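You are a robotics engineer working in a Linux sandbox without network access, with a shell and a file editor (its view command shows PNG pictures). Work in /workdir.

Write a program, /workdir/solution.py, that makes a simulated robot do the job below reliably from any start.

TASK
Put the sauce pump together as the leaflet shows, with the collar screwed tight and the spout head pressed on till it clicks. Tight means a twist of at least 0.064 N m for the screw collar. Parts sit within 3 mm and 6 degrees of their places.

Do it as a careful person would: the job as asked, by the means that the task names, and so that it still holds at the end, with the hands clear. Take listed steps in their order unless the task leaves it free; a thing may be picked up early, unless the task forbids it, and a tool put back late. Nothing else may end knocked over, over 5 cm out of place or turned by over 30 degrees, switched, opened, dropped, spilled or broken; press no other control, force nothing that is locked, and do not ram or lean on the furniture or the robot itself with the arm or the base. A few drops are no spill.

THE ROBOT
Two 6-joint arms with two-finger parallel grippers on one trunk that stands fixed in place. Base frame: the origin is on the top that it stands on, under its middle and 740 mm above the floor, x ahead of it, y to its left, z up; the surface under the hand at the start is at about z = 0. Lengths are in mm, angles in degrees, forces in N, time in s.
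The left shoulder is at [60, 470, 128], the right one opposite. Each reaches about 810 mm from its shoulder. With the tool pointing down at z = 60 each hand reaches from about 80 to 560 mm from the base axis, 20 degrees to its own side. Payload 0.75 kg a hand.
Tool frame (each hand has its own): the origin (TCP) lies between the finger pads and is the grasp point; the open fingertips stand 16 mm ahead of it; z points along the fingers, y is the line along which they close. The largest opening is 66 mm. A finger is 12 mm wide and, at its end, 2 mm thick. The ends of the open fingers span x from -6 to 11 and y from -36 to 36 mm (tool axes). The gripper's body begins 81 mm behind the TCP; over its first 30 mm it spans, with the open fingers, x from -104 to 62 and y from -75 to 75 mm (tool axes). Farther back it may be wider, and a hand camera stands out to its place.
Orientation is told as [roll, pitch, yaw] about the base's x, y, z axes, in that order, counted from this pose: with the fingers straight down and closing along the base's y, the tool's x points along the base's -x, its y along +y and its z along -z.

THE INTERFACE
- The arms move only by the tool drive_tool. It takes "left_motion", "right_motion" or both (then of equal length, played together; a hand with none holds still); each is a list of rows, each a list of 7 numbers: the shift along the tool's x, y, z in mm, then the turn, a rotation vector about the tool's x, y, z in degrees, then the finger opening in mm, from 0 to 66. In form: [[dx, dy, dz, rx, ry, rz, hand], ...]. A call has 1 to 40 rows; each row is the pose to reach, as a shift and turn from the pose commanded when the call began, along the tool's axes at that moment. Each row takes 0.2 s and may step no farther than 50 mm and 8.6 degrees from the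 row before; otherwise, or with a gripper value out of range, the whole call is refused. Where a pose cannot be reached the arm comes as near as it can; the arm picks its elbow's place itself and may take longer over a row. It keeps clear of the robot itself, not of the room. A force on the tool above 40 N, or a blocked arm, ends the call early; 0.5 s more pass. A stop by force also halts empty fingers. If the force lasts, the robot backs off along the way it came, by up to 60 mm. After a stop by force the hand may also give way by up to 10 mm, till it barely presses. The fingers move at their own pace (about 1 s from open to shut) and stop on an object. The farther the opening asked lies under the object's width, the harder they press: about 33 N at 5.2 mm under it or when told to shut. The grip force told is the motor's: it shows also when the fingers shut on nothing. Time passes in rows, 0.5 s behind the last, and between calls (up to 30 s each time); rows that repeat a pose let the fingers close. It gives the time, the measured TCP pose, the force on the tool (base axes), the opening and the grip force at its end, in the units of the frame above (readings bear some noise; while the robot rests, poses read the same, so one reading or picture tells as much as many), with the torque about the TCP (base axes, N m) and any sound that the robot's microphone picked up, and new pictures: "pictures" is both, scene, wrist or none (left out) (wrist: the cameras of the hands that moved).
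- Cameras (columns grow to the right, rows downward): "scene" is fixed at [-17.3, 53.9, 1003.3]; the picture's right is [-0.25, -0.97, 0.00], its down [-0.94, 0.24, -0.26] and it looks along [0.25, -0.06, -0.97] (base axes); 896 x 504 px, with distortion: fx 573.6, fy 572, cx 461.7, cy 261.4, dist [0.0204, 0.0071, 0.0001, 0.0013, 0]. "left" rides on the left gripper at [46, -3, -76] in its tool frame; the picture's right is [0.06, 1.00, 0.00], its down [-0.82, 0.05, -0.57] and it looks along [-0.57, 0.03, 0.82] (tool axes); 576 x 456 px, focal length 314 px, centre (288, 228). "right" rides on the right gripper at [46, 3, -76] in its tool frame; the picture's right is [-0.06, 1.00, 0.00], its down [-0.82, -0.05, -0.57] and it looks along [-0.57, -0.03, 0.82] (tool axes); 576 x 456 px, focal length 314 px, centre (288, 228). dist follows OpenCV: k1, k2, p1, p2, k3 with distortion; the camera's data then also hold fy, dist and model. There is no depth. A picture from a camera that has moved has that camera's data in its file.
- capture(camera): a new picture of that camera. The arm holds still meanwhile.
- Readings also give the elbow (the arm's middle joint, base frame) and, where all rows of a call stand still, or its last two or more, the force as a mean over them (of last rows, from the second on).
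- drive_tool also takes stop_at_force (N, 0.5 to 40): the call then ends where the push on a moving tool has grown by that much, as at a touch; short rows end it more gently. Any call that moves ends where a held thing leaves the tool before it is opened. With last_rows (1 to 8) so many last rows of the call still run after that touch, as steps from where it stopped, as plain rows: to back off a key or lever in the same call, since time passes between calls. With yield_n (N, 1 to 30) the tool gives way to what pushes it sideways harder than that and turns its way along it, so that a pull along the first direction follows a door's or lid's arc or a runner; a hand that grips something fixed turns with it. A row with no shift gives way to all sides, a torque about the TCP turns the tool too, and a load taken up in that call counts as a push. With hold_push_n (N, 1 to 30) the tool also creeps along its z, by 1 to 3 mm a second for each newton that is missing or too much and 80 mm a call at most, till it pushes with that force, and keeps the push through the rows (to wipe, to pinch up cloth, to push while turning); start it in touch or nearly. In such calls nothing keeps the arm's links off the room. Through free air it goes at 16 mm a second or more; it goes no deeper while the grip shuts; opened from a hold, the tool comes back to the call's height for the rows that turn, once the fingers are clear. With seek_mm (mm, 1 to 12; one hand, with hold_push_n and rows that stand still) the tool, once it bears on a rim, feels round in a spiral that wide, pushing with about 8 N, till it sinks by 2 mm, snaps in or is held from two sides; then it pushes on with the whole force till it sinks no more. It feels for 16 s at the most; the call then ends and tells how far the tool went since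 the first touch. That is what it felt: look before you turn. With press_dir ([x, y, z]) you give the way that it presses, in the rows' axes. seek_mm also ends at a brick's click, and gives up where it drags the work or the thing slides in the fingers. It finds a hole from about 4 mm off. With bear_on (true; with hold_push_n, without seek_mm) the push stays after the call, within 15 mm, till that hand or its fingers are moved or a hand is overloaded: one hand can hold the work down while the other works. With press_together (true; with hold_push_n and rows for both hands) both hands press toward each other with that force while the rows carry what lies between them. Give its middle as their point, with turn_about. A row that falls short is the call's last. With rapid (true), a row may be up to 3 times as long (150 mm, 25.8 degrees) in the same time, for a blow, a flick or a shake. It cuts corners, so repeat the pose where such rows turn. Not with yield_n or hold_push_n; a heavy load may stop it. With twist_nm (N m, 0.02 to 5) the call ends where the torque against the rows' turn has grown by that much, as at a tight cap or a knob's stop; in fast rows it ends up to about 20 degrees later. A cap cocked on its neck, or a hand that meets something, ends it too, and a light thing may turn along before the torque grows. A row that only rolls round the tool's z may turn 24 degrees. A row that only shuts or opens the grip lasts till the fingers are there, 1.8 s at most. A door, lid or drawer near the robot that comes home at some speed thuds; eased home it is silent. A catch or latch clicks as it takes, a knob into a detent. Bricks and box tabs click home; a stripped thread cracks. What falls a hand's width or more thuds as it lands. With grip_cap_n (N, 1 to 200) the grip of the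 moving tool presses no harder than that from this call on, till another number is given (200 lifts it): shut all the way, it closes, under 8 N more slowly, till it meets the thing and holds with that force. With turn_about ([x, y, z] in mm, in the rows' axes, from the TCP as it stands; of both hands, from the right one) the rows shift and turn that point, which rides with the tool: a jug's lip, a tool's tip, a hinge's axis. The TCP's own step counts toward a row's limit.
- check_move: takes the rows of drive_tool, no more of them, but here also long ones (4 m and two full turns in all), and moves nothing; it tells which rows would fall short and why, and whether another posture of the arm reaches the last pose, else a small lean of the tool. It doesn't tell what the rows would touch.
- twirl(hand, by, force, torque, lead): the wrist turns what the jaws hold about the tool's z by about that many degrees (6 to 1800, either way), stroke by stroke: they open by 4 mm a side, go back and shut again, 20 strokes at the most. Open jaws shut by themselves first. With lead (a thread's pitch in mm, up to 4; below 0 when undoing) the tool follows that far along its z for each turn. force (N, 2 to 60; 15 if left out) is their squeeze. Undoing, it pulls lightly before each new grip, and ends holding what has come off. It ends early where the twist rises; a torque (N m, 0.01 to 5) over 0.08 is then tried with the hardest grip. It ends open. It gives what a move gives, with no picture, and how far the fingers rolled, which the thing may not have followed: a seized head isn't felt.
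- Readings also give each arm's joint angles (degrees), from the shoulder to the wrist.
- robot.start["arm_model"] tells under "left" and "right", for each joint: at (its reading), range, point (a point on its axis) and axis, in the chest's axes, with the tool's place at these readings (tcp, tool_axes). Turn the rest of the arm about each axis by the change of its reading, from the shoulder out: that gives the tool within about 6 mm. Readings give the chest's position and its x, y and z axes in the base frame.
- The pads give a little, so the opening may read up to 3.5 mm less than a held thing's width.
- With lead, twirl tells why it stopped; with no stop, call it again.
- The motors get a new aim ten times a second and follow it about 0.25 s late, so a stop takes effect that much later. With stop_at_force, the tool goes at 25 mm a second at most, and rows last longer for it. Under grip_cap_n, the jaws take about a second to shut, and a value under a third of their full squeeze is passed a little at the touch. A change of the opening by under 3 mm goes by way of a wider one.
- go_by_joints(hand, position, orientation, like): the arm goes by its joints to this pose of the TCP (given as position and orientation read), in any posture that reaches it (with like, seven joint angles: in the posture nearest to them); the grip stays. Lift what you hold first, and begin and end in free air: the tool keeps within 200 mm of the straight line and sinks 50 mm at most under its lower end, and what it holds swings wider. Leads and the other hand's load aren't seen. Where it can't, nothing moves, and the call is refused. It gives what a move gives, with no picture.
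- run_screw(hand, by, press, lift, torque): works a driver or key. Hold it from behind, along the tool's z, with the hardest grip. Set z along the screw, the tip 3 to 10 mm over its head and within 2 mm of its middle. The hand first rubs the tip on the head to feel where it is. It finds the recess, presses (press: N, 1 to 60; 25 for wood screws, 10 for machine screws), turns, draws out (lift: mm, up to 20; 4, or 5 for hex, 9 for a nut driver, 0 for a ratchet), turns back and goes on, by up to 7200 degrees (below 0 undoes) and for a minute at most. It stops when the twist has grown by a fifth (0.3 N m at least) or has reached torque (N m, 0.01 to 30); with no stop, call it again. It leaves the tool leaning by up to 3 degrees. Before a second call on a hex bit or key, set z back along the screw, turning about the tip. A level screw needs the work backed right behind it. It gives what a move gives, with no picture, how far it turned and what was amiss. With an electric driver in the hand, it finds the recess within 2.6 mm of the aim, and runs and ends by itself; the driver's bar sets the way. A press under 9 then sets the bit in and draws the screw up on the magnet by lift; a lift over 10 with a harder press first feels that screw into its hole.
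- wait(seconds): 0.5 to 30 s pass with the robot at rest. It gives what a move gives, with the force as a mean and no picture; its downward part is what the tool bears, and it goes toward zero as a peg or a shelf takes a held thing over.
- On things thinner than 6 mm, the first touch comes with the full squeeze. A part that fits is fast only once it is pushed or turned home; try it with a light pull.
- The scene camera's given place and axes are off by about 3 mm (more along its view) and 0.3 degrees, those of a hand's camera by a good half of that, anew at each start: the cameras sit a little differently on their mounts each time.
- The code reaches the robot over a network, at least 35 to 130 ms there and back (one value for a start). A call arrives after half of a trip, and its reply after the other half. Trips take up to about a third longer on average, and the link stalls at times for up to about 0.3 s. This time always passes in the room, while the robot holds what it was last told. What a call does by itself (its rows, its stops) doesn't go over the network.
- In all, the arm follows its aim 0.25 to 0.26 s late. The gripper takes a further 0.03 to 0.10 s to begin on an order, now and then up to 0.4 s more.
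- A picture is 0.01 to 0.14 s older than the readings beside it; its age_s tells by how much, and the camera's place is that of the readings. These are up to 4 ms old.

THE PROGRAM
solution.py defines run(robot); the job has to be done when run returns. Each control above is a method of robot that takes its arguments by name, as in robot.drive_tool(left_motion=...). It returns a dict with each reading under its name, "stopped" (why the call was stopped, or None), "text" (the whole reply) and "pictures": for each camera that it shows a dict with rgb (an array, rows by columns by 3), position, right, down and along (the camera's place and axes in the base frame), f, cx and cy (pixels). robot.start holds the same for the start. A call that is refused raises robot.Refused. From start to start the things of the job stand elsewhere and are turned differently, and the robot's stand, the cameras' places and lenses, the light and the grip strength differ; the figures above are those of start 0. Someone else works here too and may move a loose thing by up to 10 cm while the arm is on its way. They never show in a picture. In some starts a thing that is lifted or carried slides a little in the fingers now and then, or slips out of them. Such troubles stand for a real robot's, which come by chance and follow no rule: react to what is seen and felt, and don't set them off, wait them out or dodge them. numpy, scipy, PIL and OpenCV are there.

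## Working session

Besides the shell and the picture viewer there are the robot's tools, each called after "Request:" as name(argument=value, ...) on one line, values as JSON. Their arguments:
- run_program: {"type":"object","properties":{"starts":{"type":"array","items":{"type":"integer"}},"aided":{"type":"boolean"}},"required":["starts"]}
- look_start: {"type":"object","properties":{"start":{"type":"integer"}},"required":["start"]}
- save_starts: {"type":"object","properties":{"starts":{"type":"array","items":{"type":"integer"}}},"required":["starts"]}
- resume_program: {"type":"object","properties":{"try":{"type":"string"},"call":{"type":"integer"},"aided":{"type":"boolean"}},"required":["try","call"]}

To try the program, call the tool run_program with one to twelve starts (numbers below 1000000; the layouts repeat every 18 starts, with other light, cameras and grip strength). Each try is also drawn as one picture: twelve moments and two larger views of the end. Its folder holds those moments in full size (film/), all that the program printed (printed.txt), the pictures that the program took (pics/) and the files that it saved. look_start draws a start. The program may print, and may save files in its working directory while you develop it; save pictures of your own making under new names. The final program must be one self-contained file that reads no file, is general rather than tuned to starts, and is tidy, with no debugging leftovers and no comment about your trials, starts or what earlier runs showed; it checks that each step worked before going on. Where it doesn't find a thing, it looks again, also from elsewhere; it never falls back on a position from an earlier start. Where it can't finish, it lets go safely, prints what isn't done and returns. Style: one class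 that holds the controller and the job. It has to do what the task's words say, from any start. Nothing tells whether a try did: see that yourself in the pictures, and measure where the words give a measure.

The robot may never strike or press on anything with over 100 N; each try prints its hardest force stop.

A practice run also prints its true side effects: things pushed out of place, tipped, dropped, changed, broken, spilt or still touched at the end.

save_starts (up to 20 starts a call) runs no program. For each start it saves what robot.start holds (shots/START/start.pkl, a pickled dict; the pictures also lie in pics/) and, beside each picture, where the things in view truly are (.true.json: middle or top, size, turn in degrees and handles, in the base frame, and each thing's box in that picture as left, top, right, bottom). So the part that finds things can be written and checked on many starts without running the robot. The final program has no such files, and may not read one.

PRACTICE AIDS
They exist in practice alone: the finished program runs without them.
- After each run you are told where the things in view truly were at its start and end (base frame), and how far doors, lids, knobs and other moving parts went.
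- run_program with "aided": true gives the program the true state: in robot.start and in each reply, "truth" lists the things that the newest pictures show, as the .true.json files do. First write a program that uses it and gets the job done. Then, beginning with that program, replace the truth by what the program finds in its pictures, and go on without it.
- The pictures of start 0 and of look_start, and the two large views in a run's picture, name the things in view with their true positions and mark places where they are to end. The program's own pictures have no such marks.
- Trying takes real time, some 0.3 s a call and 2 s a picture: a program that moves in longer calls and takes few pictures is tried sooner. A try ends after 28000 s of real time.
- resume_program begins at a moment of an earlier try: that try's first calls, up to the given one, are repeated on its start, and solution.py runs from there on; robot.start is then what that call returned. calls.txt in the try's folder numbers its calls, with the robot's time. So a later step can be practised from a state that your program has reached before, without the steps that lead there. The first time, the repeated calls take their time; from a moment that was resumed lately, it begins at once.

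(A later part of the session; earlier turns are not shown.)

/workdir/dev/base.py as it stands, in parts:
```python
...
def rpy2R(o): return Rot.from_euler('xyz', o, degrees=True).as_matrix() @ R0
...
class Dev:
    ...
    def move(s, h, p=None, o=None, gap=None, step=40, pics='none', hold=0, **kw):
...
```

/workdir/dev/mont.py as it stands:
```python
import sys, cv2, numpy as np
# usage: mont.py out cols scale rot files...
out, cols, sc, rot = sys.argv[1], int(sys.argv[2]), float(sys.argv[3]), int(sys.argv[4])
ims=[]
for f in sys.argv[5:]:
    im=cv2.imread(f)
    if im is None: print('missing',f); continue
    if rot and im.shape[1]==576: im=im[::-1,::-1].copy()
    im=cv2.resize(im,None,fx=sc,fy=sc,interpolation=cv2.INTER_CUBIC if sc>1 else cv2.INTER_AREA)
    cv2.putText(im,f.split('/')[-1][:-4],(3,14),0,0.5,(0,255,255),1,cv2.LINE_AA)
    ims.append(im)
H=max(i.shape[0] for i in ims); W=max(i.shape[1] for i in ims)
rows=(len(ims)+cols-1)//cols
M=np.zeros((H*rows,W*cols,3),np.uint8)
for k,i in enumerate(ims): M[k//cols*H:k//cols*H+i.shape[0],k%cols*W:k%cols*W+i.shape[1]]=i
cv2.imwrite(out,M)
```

View /workdir/view/a.png

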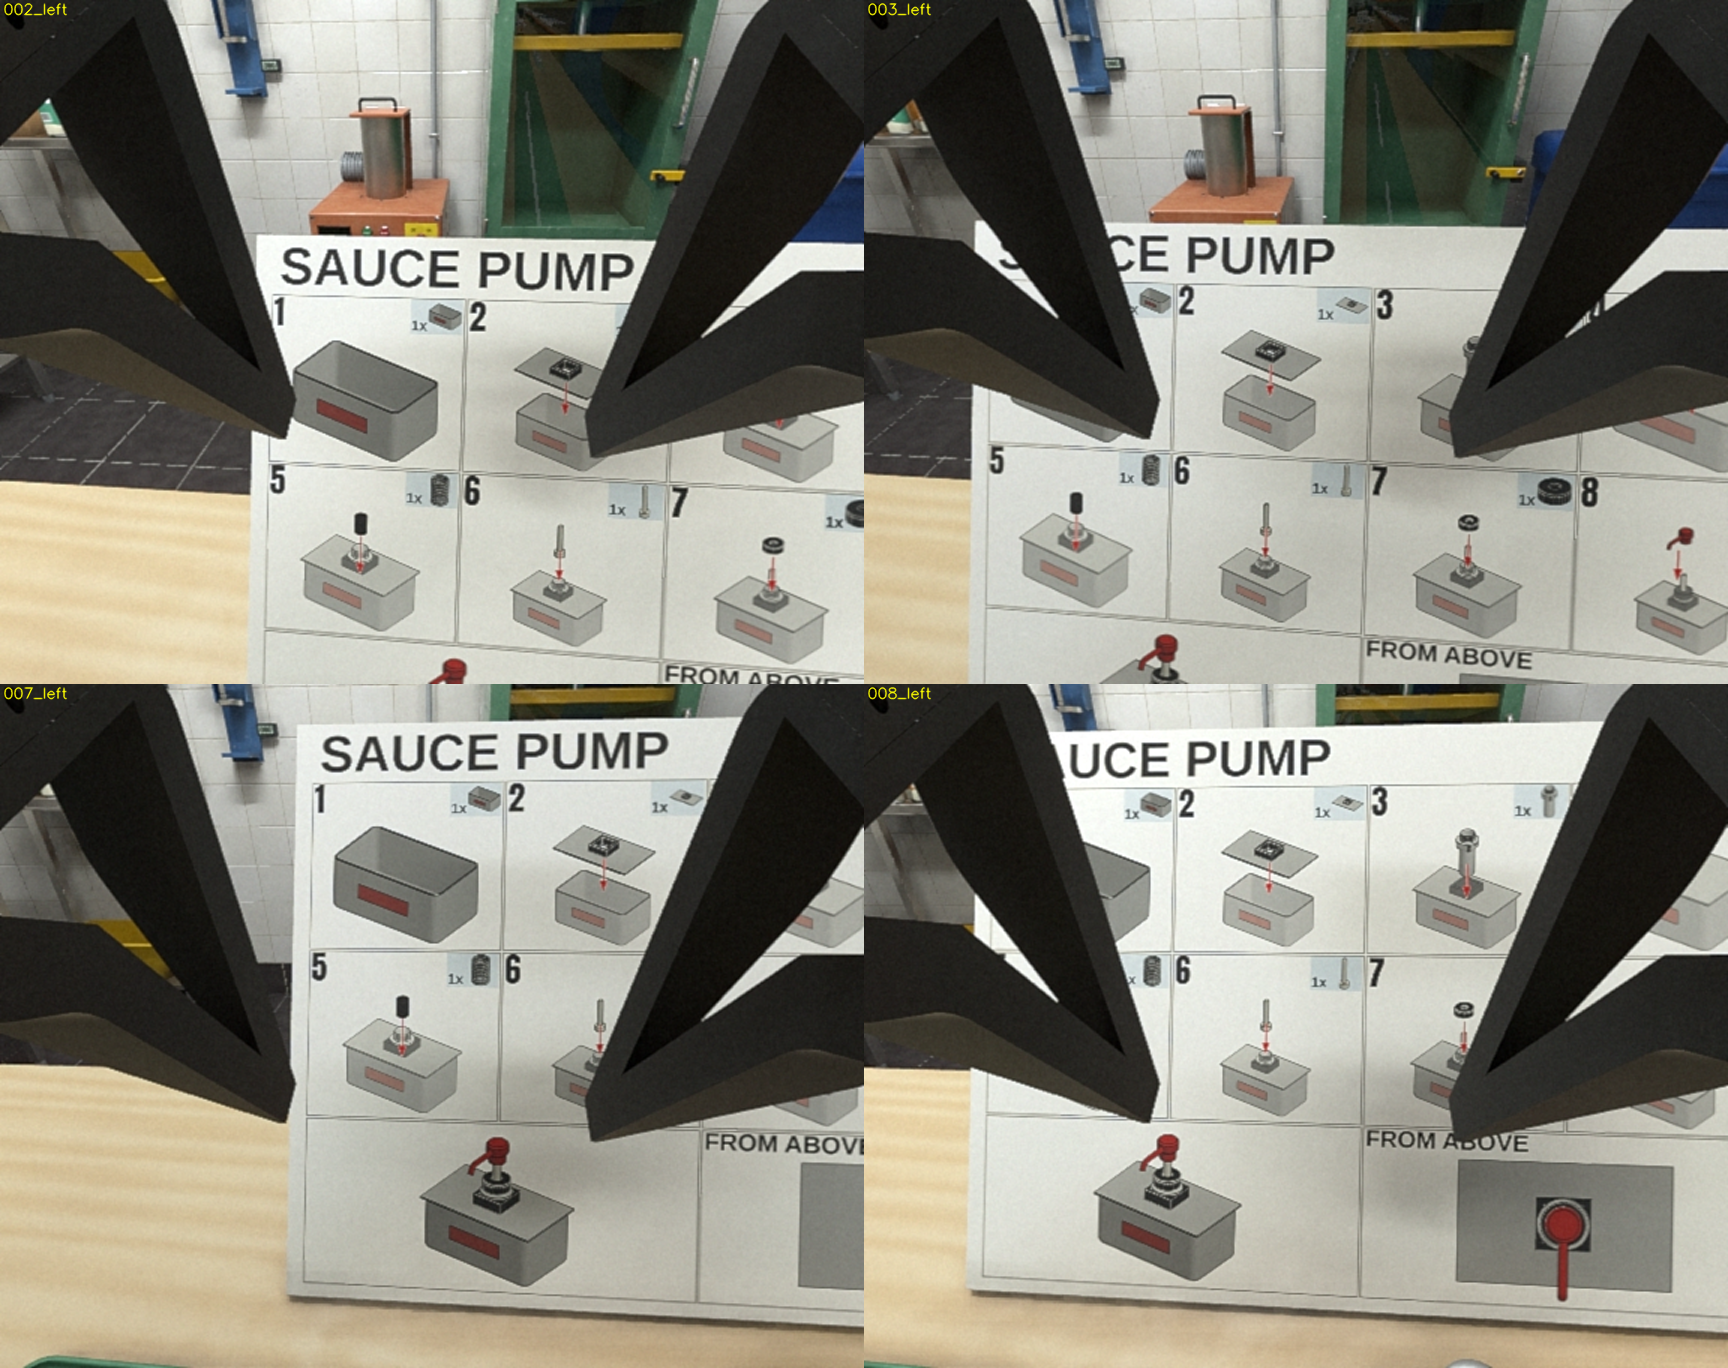

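```bash
cd /workdir; P=runs/003_start0/pics; python3 dev/mont.py view/a.png 3 1.0 1 $P/017_right.png $P/018_right.png $P/020_right.png $P/021_right.png $P/023_right.png $P/025_right.png $P/027_right.png $P/029_right.png $P/013_left.png; ls $P | tr '\n' ' '
```

```text
000_left.json 000_left.png 000_right.json 000_right.png 000_scene.json 000_scene.png 002_left.json 002_left.png 003_left.json 003_left.png 004_left.json 004_left.png 006_left.json 006_left.png 007_left.json 007_left.png 008_left.json 008_left.png 010_left.json 010_left.png 011_left.json 011_left.png 012_left.json 012_left.png 013_left.json 013_left.png 015_left.json 015_left.png 017_right.json 017_right.png 018_right.json 018_right.png 020_right.json 020_right.png 021_right.json 021_right.png 023_right.json 023_right.png 025_right.json 025_right.png 027_right.json 027_right.png 029_right.json 029_right.png 029_scene.json 029_scene.png 
```

View /workdir/view/a.png

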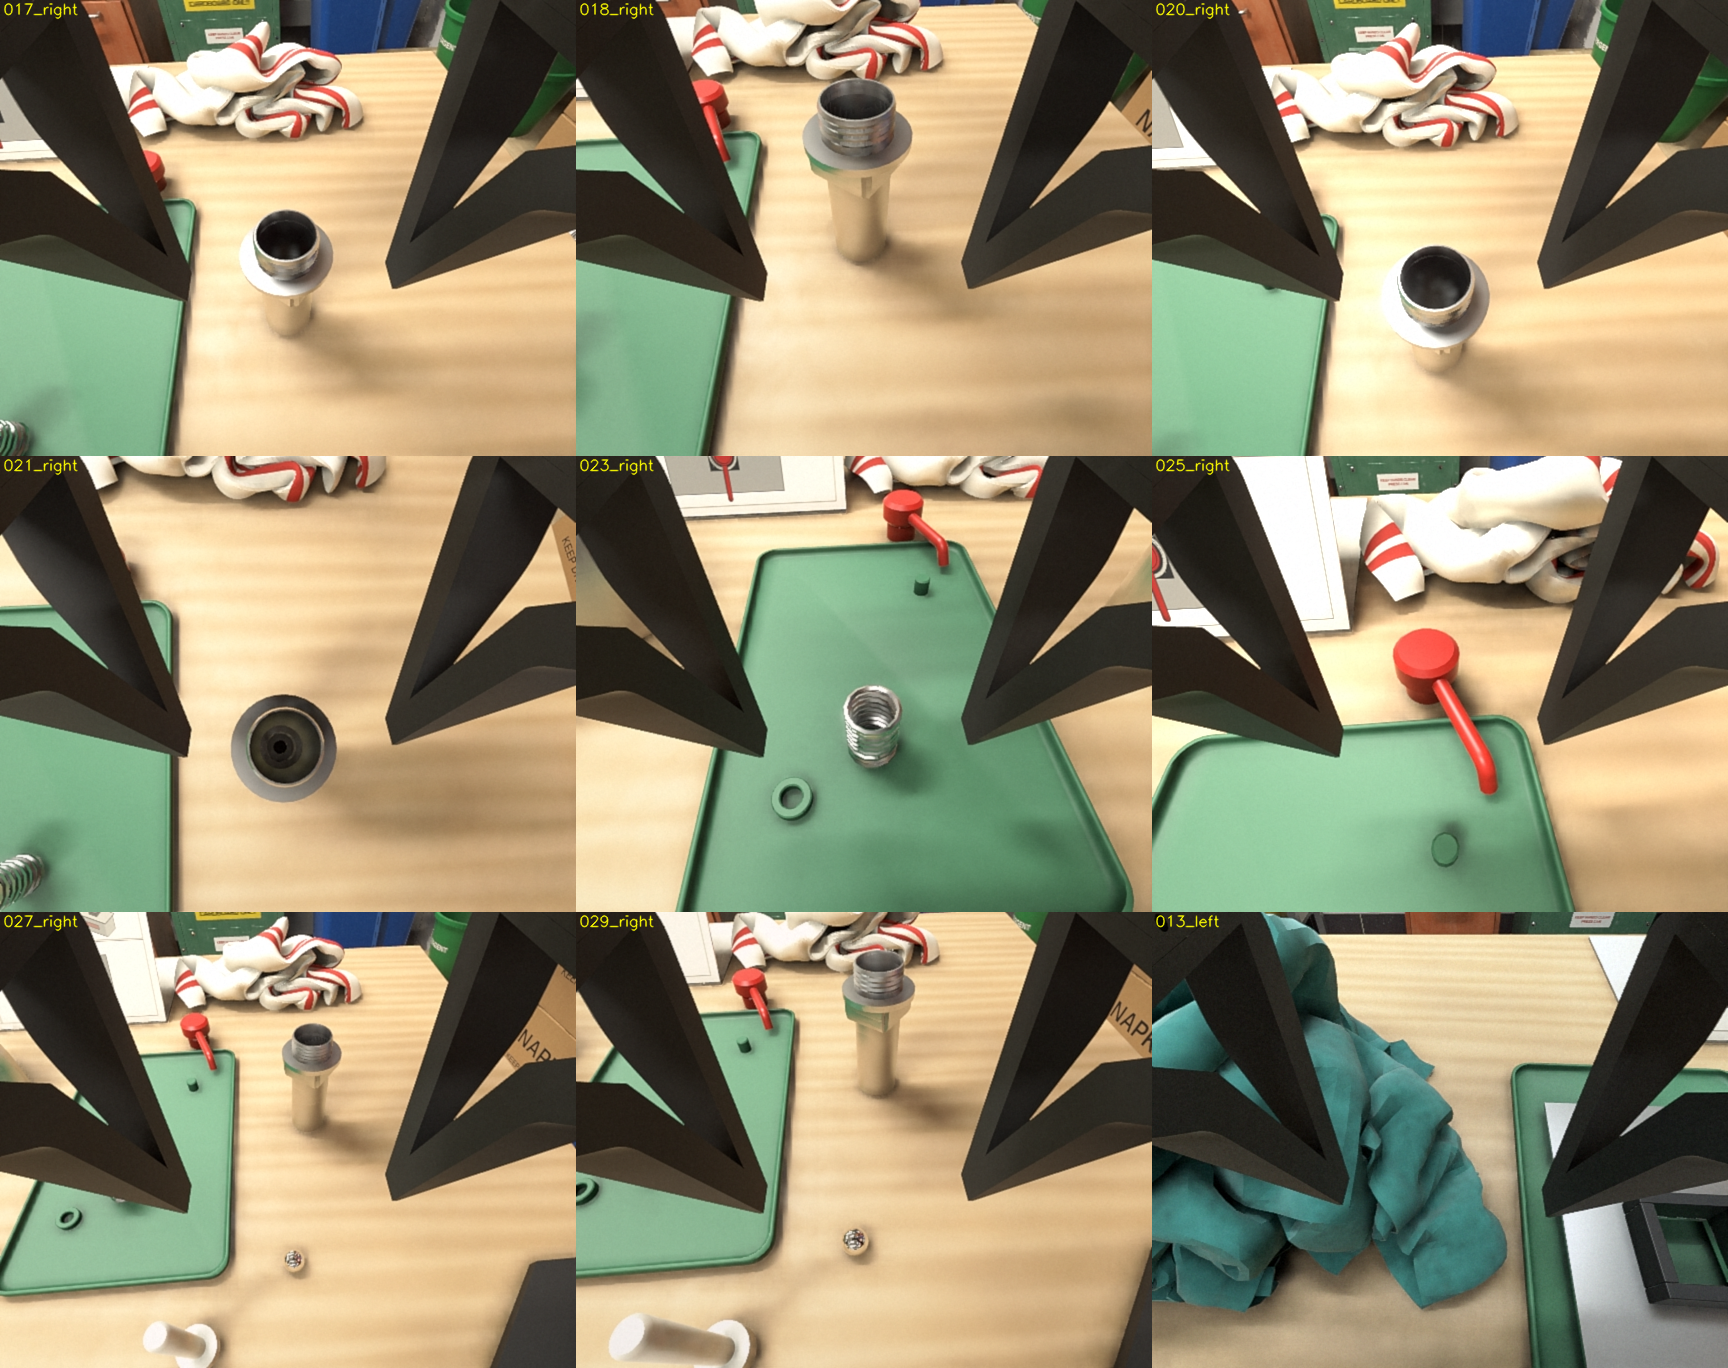

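Request:
save_starts(starts=[18,19,20,21,22,23,24,25,26,27,28,29,30,31,32,33,34,35])

```text
shots/18: start.pkl, pics/000_scene.true.json, pics/000_right.true.json, pics/000_left.true.json
shots/19: start.pkl, pics/000_scene.true.json, pics/000_right.true.json, pics/000_left.true.json
shots/20: start.pkl, pics/000_scene.true.json, pics/000_right.true.json, pics/000_left.true.json
shots/21: start.pkl, pics/000_scene.true.json, pics/000_right.true.json, pics/000_left.true.json
shots/22: start.pkl, pics/000_scene.true.json, pics/000_right.true.json, pics/000_left.true.json
shots/23: start.pkl, pics/000_scene.true.json, pics/000_right.true.json, pics/000_left.true.json
shots/24: start.pkl, pics/000_scene.true.json, pics/000_right.true.json, pics/000_left.true.json
shots/25: start.pkl, pics/000_scene.true.json, pics/000_right.true.json, pics/000_left.true.json
shots/26: start.pkl, pics/000_scene.true.json, pics/000_right.true.json, pics/000_left.true.json
shots/27: start.pkl, pics/000_scene.true.json, pics/000_right.true.json, pics/000_left.true.json
shots/28: start.pkl, pics/000_scene.true.json, pics/000_right.true.json, pics/000_left.true.json
shots/29: start.pkl, pics/000_scene.true.json, pics/000_right.true.json, pics/000_left.true.json
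shots/30: start.pkl, pics/000_scene.true.json, pics/000_right.true.json, pics/000_left.true.json
shots/31: start.pkl, pics/000_scene.true.json, pics/000_right.true.json, pics/000_left.true.json
shots/32: start.pkl, pics/000_scene.true.json, pics/000_right.true.json, pics/000_left.true.json
shots/33: start.pkl, pics/000_scene.true.json, pics/000_right.true.json, pics/000_left.true.json
shots/34: start.pkl, pics/000_scene.true.json, pics/000_right.true.json, pics/000_left.true.json
shots/35: start.pkl, pics/000_scene.true.json, pics/000_right.true.json, pics/000_left.true.json
```

```bash
cd /workdir; which gcc cc g++ clang tcc; python3 -V; python3 -c "
import json,pickle
for s in range(18):
    a={t['name']:t for t in json.load(open(f'shots/{s}/pics/000_scene.true.json'))['things']}
    b={t['name']:t for t in json.load(open(f'shots/{s+18}/pics/000_scene.true.json'))['things']}
    print(s,[(k,a[k]['centre'],b[k]['centre']) for k in a if k in b and (a[k]['centre']!=b[k]['centre'] or a[k].get('yaw')!=b[k].get('yaw'))][:3], pickle.load(open(f'shots/{s}/start.pkl','rb'))['pictures']['scene']['position'], pickle.load(open(f'shots/{s+18}/start.pkl','rb'))['pictures']['scene']['position'])
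"; cat runs/003_start0/pics/023_right.json; lscpu | grep -E "Model name|Flags" | cut -c1-1500
```

```text
Python 3.13.15
0 [] [ -17.3   53.9 1003.3] [-578.6  987.  1201. ]
1 [] [-157.2  -41.8 1087. ] [ -92.   313.5 1102.7]
2 [] [-117.7   33.7 1050.9] [  37.6 -176.3 1028.3]
3 [] [-82.  155.6 977.1] [-148.4   64.7  959.6]
4 [('pump lid', [269.0, 340.0, 19.0], [270.0, 340.0, 19.0]), ('plunger', [485.0, -207.0, 43.0], [484.0, -208.0, 43.0]), ('green lid tray', [269.0, 340.0, 5.0], [270.0, 340.0, 5.0])] [-399.6 1019.4 1429.2] [-120.1 -154.1 1030.6]
5 [('pump barrel', [457.0, -119.0, 51.0], [457.0, -120.0, 51.0]), ('glass cloth', [578.0, -256.0, 27.0], [577.0, -257.0, 27.0])] [-124.6   44.9 1358.1] [-294.5  680.1  425.2]
6 [('sauce jar', [366.0, 140.0, 43.0], [366.0, 139.0, 43.0]), ('screw collar', [385.0, 5.0, 9.0], [385.0, 4.0, 9.0]), ('glass cloth', [578.0, -256.0, 27.0], [577.0, -257.0, 27.0])] [-157.    64.4 1410.3] [  67.6 -168.2 1068.5]
7 [] [   1.7 -263.  1021.7] [ -38.9  -18.6 1066.1]
8 [] [ -72.7  138.  1062.5] [-155.4  331.8 1374.1]
9 [] [  -9.9 -270.  1089.6] [ -71.9 -200.2 1046.3]
10 [] [ -43.9  184.1 1008.3] [  83.5   52.6 1052.6]
11 [('glass cloth', [477.0, -307.0, 27.0], [478.0, -306.0, 27.0])] [ -56.4  -62.9 1154.4] [ -67.1   41.7 1146.6]
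12 [('glass cloth', [477.0, -257.0, 27.0], [478.0, -256.0, 27.0])] [ -99.3  300.  1072.1] [ -36.9  161.3 1109.7]
13 [] [ -97.8   44.9 1372.6] [-118.    -8.2  996.3]
14 [] [-207.  -574.9  467.5] [-241.9 -564.3  428.2]
15 [] [ -35.2   38.3 1047.1] [-172.6  126.  1001.8]
16 [] [-113.1 -195.5 1389.4] [ -92.6 -279.5 1372.6]
17 [('pump lid', [237.0, 337.0, 19.0], [236.0, 337.0, 19.0]), ('glass cloth', [477.0, -257.0, 27.0], [478.0, -256.0, 27.0]), ('green lid tray', [237.0, 337.0, 5.0], [236.0, 337.0, 5.0])] [-343.5  946.7  918.5] [-111.8  160.  1126.2]
{"position": [183.3, -108.4, 149.8], "right": [0.0608, 0.9981, 0.0138], "down": [0.8127, -0.0575, 0.5799], "along": [0.5795, -0.024, -0.8146], "f": 314.3, "cx": 288.0, "cy": 228.0, "age_s": 0.107}which: no gcc in (/usr/local/sbin:/usr/local/bin:/usr/sbin:/usr/bin:/sbin:/bin)
which: no cc in (/usr/local/sbin:/usr/local/bin:/usr/sbin:/usr/bin:/sbin:/bin)
which: no g++ in (/usr/local/sbin:/usr/local/bin:/usr/sbin:/usr/bin:/sbin:/bin)
which: no clang in (/usr/local/sbin:/usr/local/bin:/usr/sbin:/usr/bin:/sbin:/bin)
which: no tcc in (/usr/local/sbin:/usr/local/bin:/usr/sbin:/usr/bin:/sbin:/bin)
bash: lscpu: command not found
```

```bash
cd /workdir; cat >> dev/base.py <<'EOF'

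SH = {'left': np.array([60., 470., 128.]), 'right': np.array([60., -470., 128.])}
def reach_ok(h, p, R, margin=12):
    w = np.array(p) - 200*R[:,2] - SH[h]
    d = np.linalg.norm(w)
    return 230 < d < 603 - margin
class Log:
    def __init__(s): s.items=[]
    def add(s, r, **kw):
        e = {k:v for k,v in r.items() if k not in ('pictures',)}
        e['pictures'] = {c:{k:v for k,v in p.items()} for c,p in r.get('pictures',{}).items()}
        for c,p in e['pictures'].items():
            p['png'] = cv2.imencode('.png', p.pop('rgb')[:,:,::-1])[1].tobytes()
        e.update(kw); s.items.append(e)
    def save(s): pickle.dump(s.items, open('log.pkl','wb'))
EOF
cat > dev/e2.py <<'EOF'
def run(robot):
    d = Dev(robot); lg = Log(); lg.add(robot.start)
    print(robot.start['truth'] if not isinstance(robot.start['truth'],list) else robot.start['truth'][:2])
    rng = np.random.default_rng(int(abs(robot.start['left_position'][0])*10))
    th = robot.start['truth']
    park = {'left':[300,470,260],'right':[300,-470,260]}
    d.move('right', park['right'], [0,0,0]); d.move('left', park['left'], [0,0,0])
    lg.add(robot.capture(camera='scene'))
    t0=time.time()
    for h in ('left','right'):
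        sg = 1 if h=='left' else -1
        n=0
        while n<24:
            p = np.array([rng.uniform(150,380), sg*rng.uniform(-40,330), rng.uniform(140,240)])
            q1 = np.degrees(np.arctan2(p[1]-SH[h][1], p[0]-60))
            yaw = q1 + rng.uniform(-120,120)
            if abs(yaw)>125: continue
            R = Rot.from_euler('z',yaw,degrees=True).as_matrix() @ rpy2R([0, rng.choice([0,0,20]), 0])
            if not reach_ok(h,p,R): continue
            if np.hypot(p[0],p[1])<200: continue
            r = d.move(h, p, R, pics='wrist', hold=1)
            lg.add(r, hand=h, cmd=[x.copy() for x in d.cmd[h]])
            n+=1
        d.move(h, park[h], [0,0,0])
    print('real', time.time()-t0)
    lg.save()
EOF
cat dev/base.py dev/e2.py > solution.py
```

```text
(no output)
```

Request:
run_program(starts=[0,5,10], aided=true)

```text
start 0: the program ran to its end; ended at 136 s after 53 calls; force stops 0; side effects: none; picture: runs/005_start0/film.png
truly, at the start (base frame, mm): sauce jar middle [347.0, 107.0, 43.0], turned 130.0 degrees; pump lid middle [322.0, 347.0, 19.0], turned -1.0 degrees; pump barrel middle [316.0, -279.0, 51.0], turned 141.0 degrees; valve ball middle [177.0, -252.0, 8.0], turned -19.0 degrees; pump spring middle [249.0, -113.0, 22.0], turned 57.0 degrees; plunger middle [128.0, -187.0, 43.0], turned 37.0 degrees; screw collar middle [197.0, 155.0, 9.0], turned -71.0 degrees; spout head middle [431.0, -167.0, 17.0], turned -70.0 degrees; green parts tray middle [300.0, -120.0, 8.0], turned -90.0 degrees; sauce pump leaflet middle [600.0, 100.0, 133.0], turned -90.0 degrees; green lid tray middle [336.0, 340.0, 5.0], turned -91.0 degrees; glass cloth middle [578.0, -256.0, 27.0], its own corners [[540.0, -300.0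, 1.0], [548.0, -385.0, 6.0], [612.0, -285.0, 1.0], [522.0, -140.0, 11.0]], 17% lying open
truly, at the end (base frame, mm): sauce jar middle [347.0, 107.0, 43.0], turned 130.0 degrees; pump lid middle [322.0, 347.0, 19.0], turned -1.0 degrees; pump barrel middle [316.0, -279.0, 51.0], turned 141.0 degrees; valve ball middle [177.0, -252.0, 8.0], turned -19.0 degrees; pump spring middle [249.0, -113.0, 22.0], turned 57.0 degrees; plunger middle [128.0, -187.0, 43.0], turned 37.0 degrees; screw collar middle [197.0, 155.0, 9.0], turned -71.0 degrees; spout head middle [431.0, -167.0, 17.0], turned -70.0 degrees; teal t-shirt middle [382.0, 583.0, 44.0], its own corners (two of the hem, then the upper outer ends) [[288.0, 575.0, 3.0], [392.0, 601.0, 2.0], [301.0, 454.0, 12.0], [313.0, 642.0, 1.0]], the middle of its top edge [492.0, 551.0, 5.0], 12% lying open; green lid tray middle [336.0, 340.0, 5.0], turned -91.0 degrees; box of nitrile gloves middle [480.0, -800.0, 241.0], turned 90.0 degrees; glass cloth middle [578.0, -256.0, 27.0], its own corners [[540.0, -300.0, 1.0], [548.0, -385.0, 6.0], [612.0, -285.0, 1.0], [522.0, -140.0, 11.0]], 17% lying open; green parts tray middle [300.0, -120.0, 8.0], turned -90.0 degrees
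8] [-0.4, 1.7, 33.5] F [-0.1, 0.8, -3.4] M [-0.09, 0.13, 0.0] gap 66.0 0.0 J [52.0, 20.1, 0.0, 72.7, 0.2, 89.0, 18.4] stop None
 right t 115.7 cmd [ 277.1 -304.3  218.1] [  0.    0.  116.3] read [279.1, -303.1, 217.1] [-0.1, -0.4, 116.2] F [4.1, 3.3, 2.2] M [0.09, -0.16, 0.01] gap 66.0 0.2 J [37.0, -15.9, 0.0, 108.9, 0.3, 86.8, -79.3] stop None
 right t 117.3 cmd [ 278.7 -279.8  188.1] [ 0.   0.  90.6] read [278.9, -280.1, 192.0] [-0.2, -0.5, 90.6] F [0.6, -1.2, 1.9] M [-0.11, 0.19, -0.02] gap 66.0 0.0 J [40.8, -12.9, 0.0, 111.0, 0.3, 81.5, -49.9] stop None
 right t 119.3 cmd [ 208.2 -175.2  190.5] [ 0.   0.  48.7] read [206.7, -177.4, 189.6] [-0.2, 0.0, 48.6] F [-1.5, -4.1, -1.8] M [0.07, 0.05, 0.03] gap 66.0 0.2 J [63.5, -5.5, 0.0, 103.7, -0.2, 81.8, 14.8] stop None
 right t 121.1 cmd [302.7 -66.4 142.4] [ 0.   0.  12.7] read [300.7, -67.7, 143.5] [0.1, -0.1, 13.1] F [-5.3, -8.9, -3.0] M [0.13, -0.13, -0.01] gap 66.0 0.1 J [59.1, 22.8, 0.0, 74.5, 0.0, 82.6, 46.0] stop None
 right t 123.3 cmd [ 164.9 -302.2  169.5] [-0.  20.  22.2] read [166.5, -299.3, 170.1] [0.2, 19.3, 22.2] F [3.9, 4.6, 0.7] M [0.1, -0.19, -0.03] gap 66.0 0.0 J [49.2, -17.5, 0.0, 121.7, 8.9, 93.1, 26.1] stop None
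 right t 125.3 cmd [ 293.  -102.8  161.1] [  0.   20.  -11.7] read [294.5, -101.5, 161.5] [0.3, 19.8, -11.6] F [-5.4, -6.7, -2.3] M [0.09, -0.17, -0.04] gap 66.0 0.1 J [49.7, 21.7, 0.0, 75.1, 17.5, 92.6, 60.6] stop None
 right t 127.5 cmd [ 366.5 -118.5  170.3] [  0.    0.  -62.7] read [364.0, -119.5, 169.6] [-0.4, 0.2, -62.3] F [-4.2, -5.6, -1.7] M [-0.08, 0.15, -0.02] gap 66.0 0.0 J [48.9, 21.5, 0.0, 71.6, 0.4, 87.2, 111.1] stop None
 right t 130.5 cmd [ 348.3 -217.4  192.6] [ 0.   0.  22.4] read [348.2, -215.3, 190.0] [-0.1, 0.4, 22.3] F [4.9, 6.3, 1.9] M [-0.14, 0.1, 0.01] gap 66.0 0.1 J [41.4, 5.4, 0.0, 90.6, 0.1, 84.4, 19.1] stop None
 right t 132.1 cmd [ 333.9 -255.6  161.6] [-0.  20.   1.4] read [334.8, -255.3, 166.1] [0.6, 19.3, 1.8] F [0.6, 0.5, 2.6] M [0.0, -0.2, 0.01] gap 66.0 0.0 J [32.2, 9.6, 0.0, 91.8, 10.2, 95.1, 29.8] stop None
 right t 134.3 cmd [ 279.6 -247.7  240. ] [ 0.   0.  53.4] read [280.3, -246.8, 239.9] [0.4, 0.1, 53.2] F [4.3, 4.9, 3.4] M [-0.04, 0.09, -0.02] gap 66.0 0.1 J [45.1, -8.6, 0.0, 97.4, 0.4, 91.3, -8.1] stop None
 right t 136.3 cmd [ 300. -470.  260.] [0. 0. 0.] read [297.8, -469.6, 255.7] [0.8, 0.2, 0.1] F [0.7, -0.5, -1.2] M [-0.06, -0.11, -0.02] gap 66.0 0.1 J [-0.5, -22.5, 0.0, 107.3, 0.8, 95.5, -0.6] stop None
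real 169.8879189491272

start 5: the program ran to its end; ended at 136 s after 53 calls; force stops 0; side effects: none; picture: runs/005_start5/film.png
truly, at the start (base frame, mm): sauce jar middle [292.0, 97.0, 43.0], turned 7.0 degrees; pump lid middle [273.0, 322.0, 19.0], turned 1.0 degrees; pump barrel middle [457.0, -119.0, 51.0], turned 19.0 degrees; valve ball middle [114.0, -221.0, 8.0], turned -177.0 degrees; pump spring middle [395.0, -139.0, 22.0], turned 116.0 degrees; plunger middle [430.0, 56.0, 43.0], turned -103.0 degrees; screw collar middle [442.0, -258.0, 9.0], turned 53.0 degrees; spout head middle [220.0, -80.0, 21.0], turned -178.0 degrees; sauce pump leaflet middle [600.0, 100.0, 133.0], turned -90.0 degrees; green parts tray middle [300.0, -120.0, 8.0], turned -90.0 degrees; green lid tray middle [273.0, 322.0, 5.0], turned -89.0 degrees; glass cloth middle [578.0, -256.0, 27.0], its own corners [[540.0, -300.0, 1.0], [548.0, -385.0, 6.0], [612.0, -285.0, 1.0], [522.0, -140.0, 11.0]], 17% lying open
truly, at the end (base frame, mm): sauce jar middle [292.0, 97.0, 43.0], turned 7.0 degrees; pump lid middle [273.0, 322.0, 19.0], turned 1.0 degrees; pump barrel middle [457.0, -119.0, 51.0], turned 19.0 degrees; valve ball middle [114.0, -221.0, 8.0], turned -177.0 degrees; pump spring middle [395.0, -139.0, 22.0], turned 116.0 degrees; plunger middle [430.0, 56.0, 43.0], turned -103.0 degrees; screw collar middle [442.0, -258.0, 9.0], turned 53.0 degrees; spout head middle [220.0, -80.0, 21.0], turned -178.0 degrees; green lid tray middle [273.0, 322.0, 5.0], turned -89.0 degrees; detergent capsule middle [121.0, -722.0, 296.0], turned 180.0 degrees; box of nitrile gloves middle [480.0, -800.0, 241.0], turned 90.0 degrees; teal t-shirt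 middle [382.0, 583.0, 44.0], its own corners (two of the hem, then the upper outer ends) [[288.0, 575.0, 3.0], [392.0, 601.0, 2.0], [301.0, 454.0, 12.0], [313.0, 642.0, 1.0]], the middle of its top edge [492.0, 551.0, 5.0], 12% lying open; glass cloth middle [578.0, -256.0, 27.0], its own corners [[540.0, -300.0, 1.0], [548.0, -385.0, 6.0], [612.0, -285.0, 1.0], [522.0, -140.0, 11.0]], 17% lying open; detergent capsule middle [-33.0, -722.0, 296.0], turned -179.0 degrees; green parts tray middle [300.0, -120.0, 8.0], turned -90.0 degrees; sauce pump leaflet middle [600.0, 100.0, 133.0], turned -90.0 degrees
4] [-0.6, 0.6, -25.9] F [6.7, 5.3, 1.6] M [-0.05, 0.18, -0.01] gap 66.0 0.1 J [37.5, 7.9, 0.0, 95.5, 0.3, 77.4, 63.4] stop None
 right t 112.1 cmd [ 171.6 -294.3  151.5] [ 0.   0.  12.7] read [175.0, -292.8, 152.2] [0.4, -0.4, 12.5] F [1.6, 3.1, 1.6] M [0.14, -0.09, 0.01] gap 66.0 0.1 J [57.1, -26.8, 0.0, 130.5, 0.0, 75.8, 44.6] stop None
 right t 114.2 cmd [ 258.6 -225.1  187. ] [ 0.   0.  57.5] read [257.2, -226.8, 185.5] [0.1, 0.0, 57.6] F [-3.6, -4.6, -4.2] M [0.11, -0.18, -0.03] gap 66.0 0.1 J [50.9, -8.0, 0.0, 107.3, 0.1, 80.8, -6.8] stop None
 right t 115.9 cmd [ 154.7 -229.2  214. ] [ 0.  0. 93.] read [156.0, -227.9, 213.4] [-0.4, -0.1, 92.6] F [2.2, 4.3, 1.5] M [0.21, 0.0, -0.02] gap 66.0 0.0 J [68.6, -18.7, 0.0, 112.2, -0.4, 86.3, -24.0] stop None
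 right t 119.5 cmd [ 265.9 -218.6  237.8] [  0.    0.  -11.6] read [264.8, -220.1, 236.7] [-0.3, 0.0, -11.2] F [-1.9, -2.0, -3.2] M [-0.08, -0.04, 0.0] gap 66.0 0.0 J [50.7, -6.7, 0.0, 96.1, -0.1, 90.9, 61.9] stop None
 right t 120.9 cmd [ 233.9 -133.8  209.9] [ 0.  0. -2.] read [232.1, -137.0, 209.6] [-0.7, 0.0, -1.9] F [-3.1, -6.2, -2.1] M [-0.18, 0.06, -0.03] gap 66.0 0.0 J [62.8, 3.4, 0.0, 89.3, -0.2, 87.9, 64.7] stop None
 right t 122.7 cmd [199.4 -82.  169.4] [ 0.  20.  25.1] read [199.7, -83.9, 169.1] [-0.5, 19.7, 24.8] F [-4.2, -7.5, -2.6] M [0.13, -0.15, -0.04] gap 66.0 0.2 J [64.3, 21.0, 0.0, 74.6, 12.2, 100.0, 39.8] stop None
 right t 125.5 cmd [ 237.3 -127.7  147.6] [  0.   20.  -52.3] read [238.1, -126.9, 143.6] [-0.6, 19.5, -52.1] F [4.3, 6.2, 1.2] M [-0.08, 0.16, 0.05] gap 66.0 0.1 J [52.9, 4.0, 0.0, 103.8, 20.5, 68.9, 97.9] stop None
 right t 127.3 cmd [ 351.5 -210.6  231.7] [  0.   0. -31.] read [347.9, -210.3, 231.1] [0.1, 0.2, -31.2] F [-6.0, -5.1, -4.2] M [0.19, -0.05, -0.02] gap 66.0 0.1 J [41.9, 5.4, 0.0, 82.7, 0.2, 91.9, 73.0] stop None
 right t 130.1 cmd [ 161.2 -324.1  211.7] [ 0.   0.  41.7] read [162.1, -322.8, 212.3] [-0.1, -0.5, 41.4] F [2.5, 3.3, 2.2] M [0.13, -0.06, 0.0] gap 66.0 0.0 J [55.4, -34.8, 0.0, 124.1, -0.2, 90.3, 14.0] stop None
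 right t 132.5 cmd [245.6 -33.2 185.8] [ 0.   0.  32.6] read [245.4, -35.3, 184.1] [-0.2, 0.0, 32.5] F [-3.1, -9.8, -3.9] M [0.16, -0.02, 0.02] gap 66.0 0.1 J [67.0, 23.3, 0.0, 66.0, -0.2, 90.9, 34.4] stop None
 right t 135.5 cmd [ 300. -470.  260.] [0. 0. 0.] read [298.2, -471.1, 254.9] [0.7, 0.5, 0.1] F [-1.6, -0.4, -3.8] M [-0.07, -0.13, -0.02] gap 66.0 0.0 J [-0.8, -22.3, 0.0, 107.2, 0.7, 95.6, -0.9] stop None
real 167.41317009925842

start 10: the program ran to its end; ended at 122 s after 53 calls; force stops 0; side effects: none; picture: runs/005_start10/film.png
truly, at the start (base frame, mm): sauce jar middle [245.0, 110.0, 43.0], turned 97.0 degrees; pump lid middle [313.0, 327.0, 19.0], turned -6.0 degrees; pump barrel middle [447.0, 52.0, 51.0], turned 102.0 degrees; valve ball middle [391.0, 6.0, 8.0], turned -111.0 degrees; pump spring middle [451.0, -252.0, 18.0], turned -158.0 degrees; plunger middle [407.0, -101.0, 47.0], turned -77.0 degrees; screw collar middle [331.0, -88.0, 13.0], turned -27.0 degrees; spout head middle [135.0, -136.0, 17.0], turned 143.0 degrees; green parts tray middle [306.0, -124.0, 8.0], turned -89.0 degrees; sauce pump leaflet middle [609.0, 102.0, 133.0], turned -89.0 degrees; green lid tray middle [313.0, 327.0, 5.0], turned -96.0 degrees; glass cloth middle [577.0, -257.0, 27.0], its own corners [[539.0, -300.0, 1.0], [548.0, -386.0, 6.0], [612.0, -285.0, 1.0], [522.0, -140.0, 11.0]], 17% lying open
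truly, at the end (base frame, mm): sauce jar middle [245.0, 110.0, 43.0], turned 97.0 degrees; pump lid middle [313.0, 327.0, 19.0], turned -6.0 degrees; pump barrel middle [447.0, 52.0, 51.0], turned 102.0 degrees; valve ball middle [391.0, 6.0, 8.0], turned -111.0 degrees; pump spring middle [451.0, -252.0, 18.0], turned -158.0 degrees; plunger middle [407.0, -101.0, 47.0], turned -77.0 degrees; screw collar middle [331.0, -88.0, 13.0], turned -27.0 degrees; spout head middle [135.0, -136.0, 17.0], turned 143.0 degrees; teal t-shirt middle [382.0, 583.0, 44.0], its own corners (two of the hem, then the upper outer ends) [[288.0, 575.0, 3.0], [392.0, 601.0, 2.0], [301.0, 454.0, 12.0], [313.0, 642.0, 1.0]], the middle of its top edge [492.0, 551.0, 5.0], 12% lying open; green lid tray middle [313.0, 327.0, 5.0], turned -96.0 degrees; glass cloth middle [577.0, -257.0, 27.0], its own corners [[539.0, -300.0, 1.0], [548.0, -386.0, 6.0], [612.0, -285.0, 1.0], [522.0, -140.0, 11.0]], 17% lying open; green parts tray middle [306.0, -124.0, 8.0], turned -89.0 degrees
] F [-2.5, -4.5, -3.0] M [-0.01, 0.09, 0.03] gap 66.0 0.0 J [62.6, -10.9, 0.0, 102.9, 0.1, 88.0, 71.0] stop None
 right t 96.5 cmd [ 315.1 -308.   231.9] [  0.    0.  -49.8] read [312.0, -308.6, 230.7] [0.2, 0.4, -49.7] F [-3.5, -2.7, -1.9] M [0.04, 0.06, 0.0] gap 66.0 0.1 J [32.4, -11.4, 0.0, 102.1, 0.4, 89.2, 82.0] stop None
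 right t 99.1 cmd [ 348.6 -127.5  179.2] [ 0.   0.  21.3] read [347.4, -129.4, 179.6] [0.1, 0.1, 21.2] F [-5.3, -6.3, -2.7] M [0.17, -0.04, -0.03] gap 66.0 0.0 J [49.8, 17.3, 0.0, 76.0, 0.2, 86.7, 28.5] stop None
 right t 100.9 cmd [ 274.2 -226.3  168.9] [-0.  20.  49.2] read [275.4, -223.0, 166.3] [0.2, 19.9, 49.4] F [3.8, 6.4, 0.2] M [0.17, -0.13, 0.0] gap 66.0 0.1 J [48.9, 8.3, 0.0, 93.6, 0.0, 98.0, -0.5] stop None
 right t 103.3 cmd [ 258.2 -174.1  166.5] [ 0.   0.  -8.1] read [258.8, -173.5, 164.2] [-0.3, 0.4, -8.0] F [5.2, 6.0, 2.2] M [-0.14, 0.16, 0.03] gap 66.0 0.0 J [56.0, 1.2, 0.0, 100.9, 0.2, 78.4, 63.9] stop None
 right t 106.5 cmd [ 338.2 -237.1  146.4] [ 0.   0.  84.5] read [336.9, -236.6, 148.9] [-0.2, -0.5, 84.6] F [-3.3, -2.0, -0.9] M [-0.04, -0.09, -0.01] gap 66.0 0.1 J [40.1, 2.1, 0.0, 102.7, 0.1, 74.7, -44.6] stop None
 right t 108.1 cmd [ 378.9 -220.   228.5] [ -0.   20.  109.3] read [377.5, -221.2, 229.7] [-0.4, 19.5, 108.9] F [-6.2, -6.0, -3.7] M [0.16, -0.1, 0.07] gap 66.0 0.0 J [46.6, 13.7, 0.0, 73.9, -17.8, 100.9, -64.5] stop None
 right t 112.3 cmd [ 249.4 -192.5  209.3] [  0.    0.  -20.4] read [250.0, -192.1, 207.8] [-0.2, 0.0, -20.3] F [4.2, 5.9, 2.0] M [-0.11, 0.13, -0.02] gap 66.0 0.1 J [55.7, -4.0, 0.0, 98.5, 0.0, 85.7, 75.9] stop None
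 right t 116.3 cmd [ 297.  -147.7  182.1] [  0.   20.  100.8] read [295.7, -150.3, 183.7] [-0.2, 20.0, 100.1] F [-3.0, -6.4, -1.1] M [-0.11, 0.12, -0.07] gap 66.0 0.1 J [60.1, 17.6, 0.0, 77.1, -13.1, 100.4, -40.8] stop None
 right t 117.8 cmd [ 282.9 -230.3  154.8] [  0.    0.  121.6] read [282.9, -228.2, 153.9] [0.1, 0.2, 121.6] F [4.5, 5.6, 1.7] M [-0.17, 0.08, -0.04] gap 66.0 0.1 J [47.4, -3.8, 0.0, 108.8, -0.2, 75.1, -74.2] stop None
 right t 119.4 cmd [ 287.9 -298.7  141. ] [ 0.   0.  91.2] read [288.1, -297.5, 140.1] [0.3, -0.2, 91.4] F [5.5, 4.3, 2.7] M [-0.1, 0.17, 0.0] gap 66.0 0.0 J [36.9, -10.9, 0.0, 119.2, 0.3, 71.8, -54.6] stop None
 right t 122.4 cmd [ 300. -470.  260.] [0. 0. 0.] read [297.5, -469.3, 255.6] [0.9, 0.4, 0.5] F [-3.3, 0.0, -4.0] M [0.04, -0.15, 0.02] gap 66.0 0.0 J [-0.5, -22.5, 0.0, 107.3, 0.9, 95.6, -1.0] stop None
real 159.50050163269043
```

```bash
cd /workdir; ls runs; for r in runs/00[456]*; do head -c 900 $r/printed.txt; tail -1 $r/printed.txt; done
```

```text
002_start14
003_start0
005_start0
005_start10
005_start5
[{'name': 'sauce jar', 'centre': [347.0, 107.0, 43.0], 'size': [190.0, 110.0, 85.0], 'yaw': 130.0, 'tilt': 0, 'foot_top_z': [0.0, 85.0]}, {'name': 'pump lid', 'centre': [322.0, 347.0, 19.0], 'size': [196.0, 116.0, 29.0], 'yaw': -1.0, 'tilt': 0, 'foot_top_z': [4.0, 33.0]}]
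 right t 2.5 cmd [ 300. -470.  260.] [0. 0. 0.] read [302.8, -469.4, 260.1] [0.6, 0.1, -0.3] F [5.1, 0.3, 2.5] M [0.0, -0.21, -0.06] gap 66.0 0.0 J [-0.4, -21.6, 0.0, 105.7, 0.6, 96.0, -0.1] stop None
 left t 4.8 cmd [300. 470. 260.] [0. 0. 0.] read [300.2, 471.8, 256.1] [-0.4, 0.4, 0.0] F [4.6, -0.4, 3.8] M [0.07, 0.2, -0.01] gap 66.0 0.1 J [-0.8, -22.0, 0.0, 106.7, 0.4, 95.7, -0.8] stop None
 left t 7.9 cmd [223.2 202.8 142.7] [  0.    0.  -83.3] read [221.2, 206.3, 142.5] [0.0, 0.2, -82.8] F [-3.0, 4.1, -1.1] M [0.15, 0.11, 0.06] gap 66.0 0.0 J [58.7, -6.8, 0.0, 114.4, -0.1, 72.6, -24.1] stop None
 left t 9.9 cmd [19real 169.8879189491272
[{'name': 'sauce jar', 'centre': [245.0, 110.0, 43.0], 'size': [190.0, 110.0, 85.0], 'yaw': 97.0, 'tilt': 0, 'foot_top_z': [0.0, 85.0]}, {'name': 'pump lid', 'centre': [313.0, 327.0, 19.0], 'size': [196.0, 116.0, 29.0], 'yaw': -6.0, 'tilt': 0, 'foot_top_z': [4.0, 33.0]}]
 right t 2.4 cmd [ 300. -470.  260.] [0. 0. 0.] read [301.7, -470.4, 258.0] [0.7, 0.2, -0.2] F [6.0, -0.4, 3.9] M [-0.05, -0.09, 0.0] gap 66.0 0.0 J [-0.7, -21.8, 0.0, 106.2, 0.7, 95.8, -0.4] stop None
 left t 4.8 cmd [300. 470. 260.] [0. 0. 0.] read [300.1, 471.5, 257.8] [-0.9, 0.4, 0.0] F [5.5, 0.1, 3.4] M [0.04, 0.17, -0.03] gap 66.0 0.1 J [-1.1, -21.9, 0.0, 106.4, 0.8, 96.0, -1.0] stop None
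 left t 7.7 cmd [327.  111.4 145.5] [0.  0.  1.7] read [326.3, 112.6, 148.0] [-0.2, 0.0, 1.3] F [-5.1, 5.5, -2.3] M [-0.2, -0.03, -0.01] gap 66.0 0.1 J [53.2, 17.9, 0.0, 81.2, 0.2, 80.7, 54.4] stop None
 left t 9.5 cmd [345.5 127.real 159.50050163269043
[{'name': 'sauce jar', 'centre': [292.0, 97.0, 43.0], 'size': [190.0, 110.0, 85.0], 'yaw': 7.0, 'tilt': 0, 'foot_top_z': [0.0, 85.0]}, {'name': 'pump lid', 'centre': [273.0, 322.0, 19.0], 'size': [196.0, 116.0, 29.0], 'yaw': 1.0, 'tilt': 0, 'foot_top_z': [4.0, 33.0]}]
 right t 2.0 cmd [ 300. -470.  260.] [0. 0. 0.] read [300.7, -471.9, 258.1] [0.4, 0.6, -0.2] F [4.7, -0.9, 4.1] M [-0.05, 0.19, -0.01] gap 66.0 0.0 J [-0.8, -21.7, 0.0, 106.2, 0.4, 96.2, -0.6] stop None
 left t 4.8 cmd [300. 470. 260.] [0. 0. 0.] read [301.5, 470.7, 256.9] [-0.6, 0.1, 0.1] F [6.1, 0.3, 0.9] M [0.06, -0.21, 0.01] gap 66.0 0.1 J [-0.7, -21.9, 0.0, 106.6, 0.6, 95.5, -0.6] stop None
 left t 8.9 cmd [256.3 223.4 224. ] [   0.     0.  -123.2] read [253.6, 227.7, 224.6] [0.1, 0.0, -122.9] F [-4.0, 3.9, -2.0] M [0.13, 0.2, 0.0] gap 66.0 0.0 J [51.4, -9.3, 0.0, 101.2, 0.0, 88.1, -71.5] stop None
 left t 13.8 cmd [37real 167.41317009925842
```

```bash
cd /workdir; P=runs/005_start0/pics; ls $P/*left.png | wc -l; python3 dev/mont.py view/a.png 4 0.75 1 $(ls $P/*left.png | sed -n 2,17p)
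```

```text
25
```

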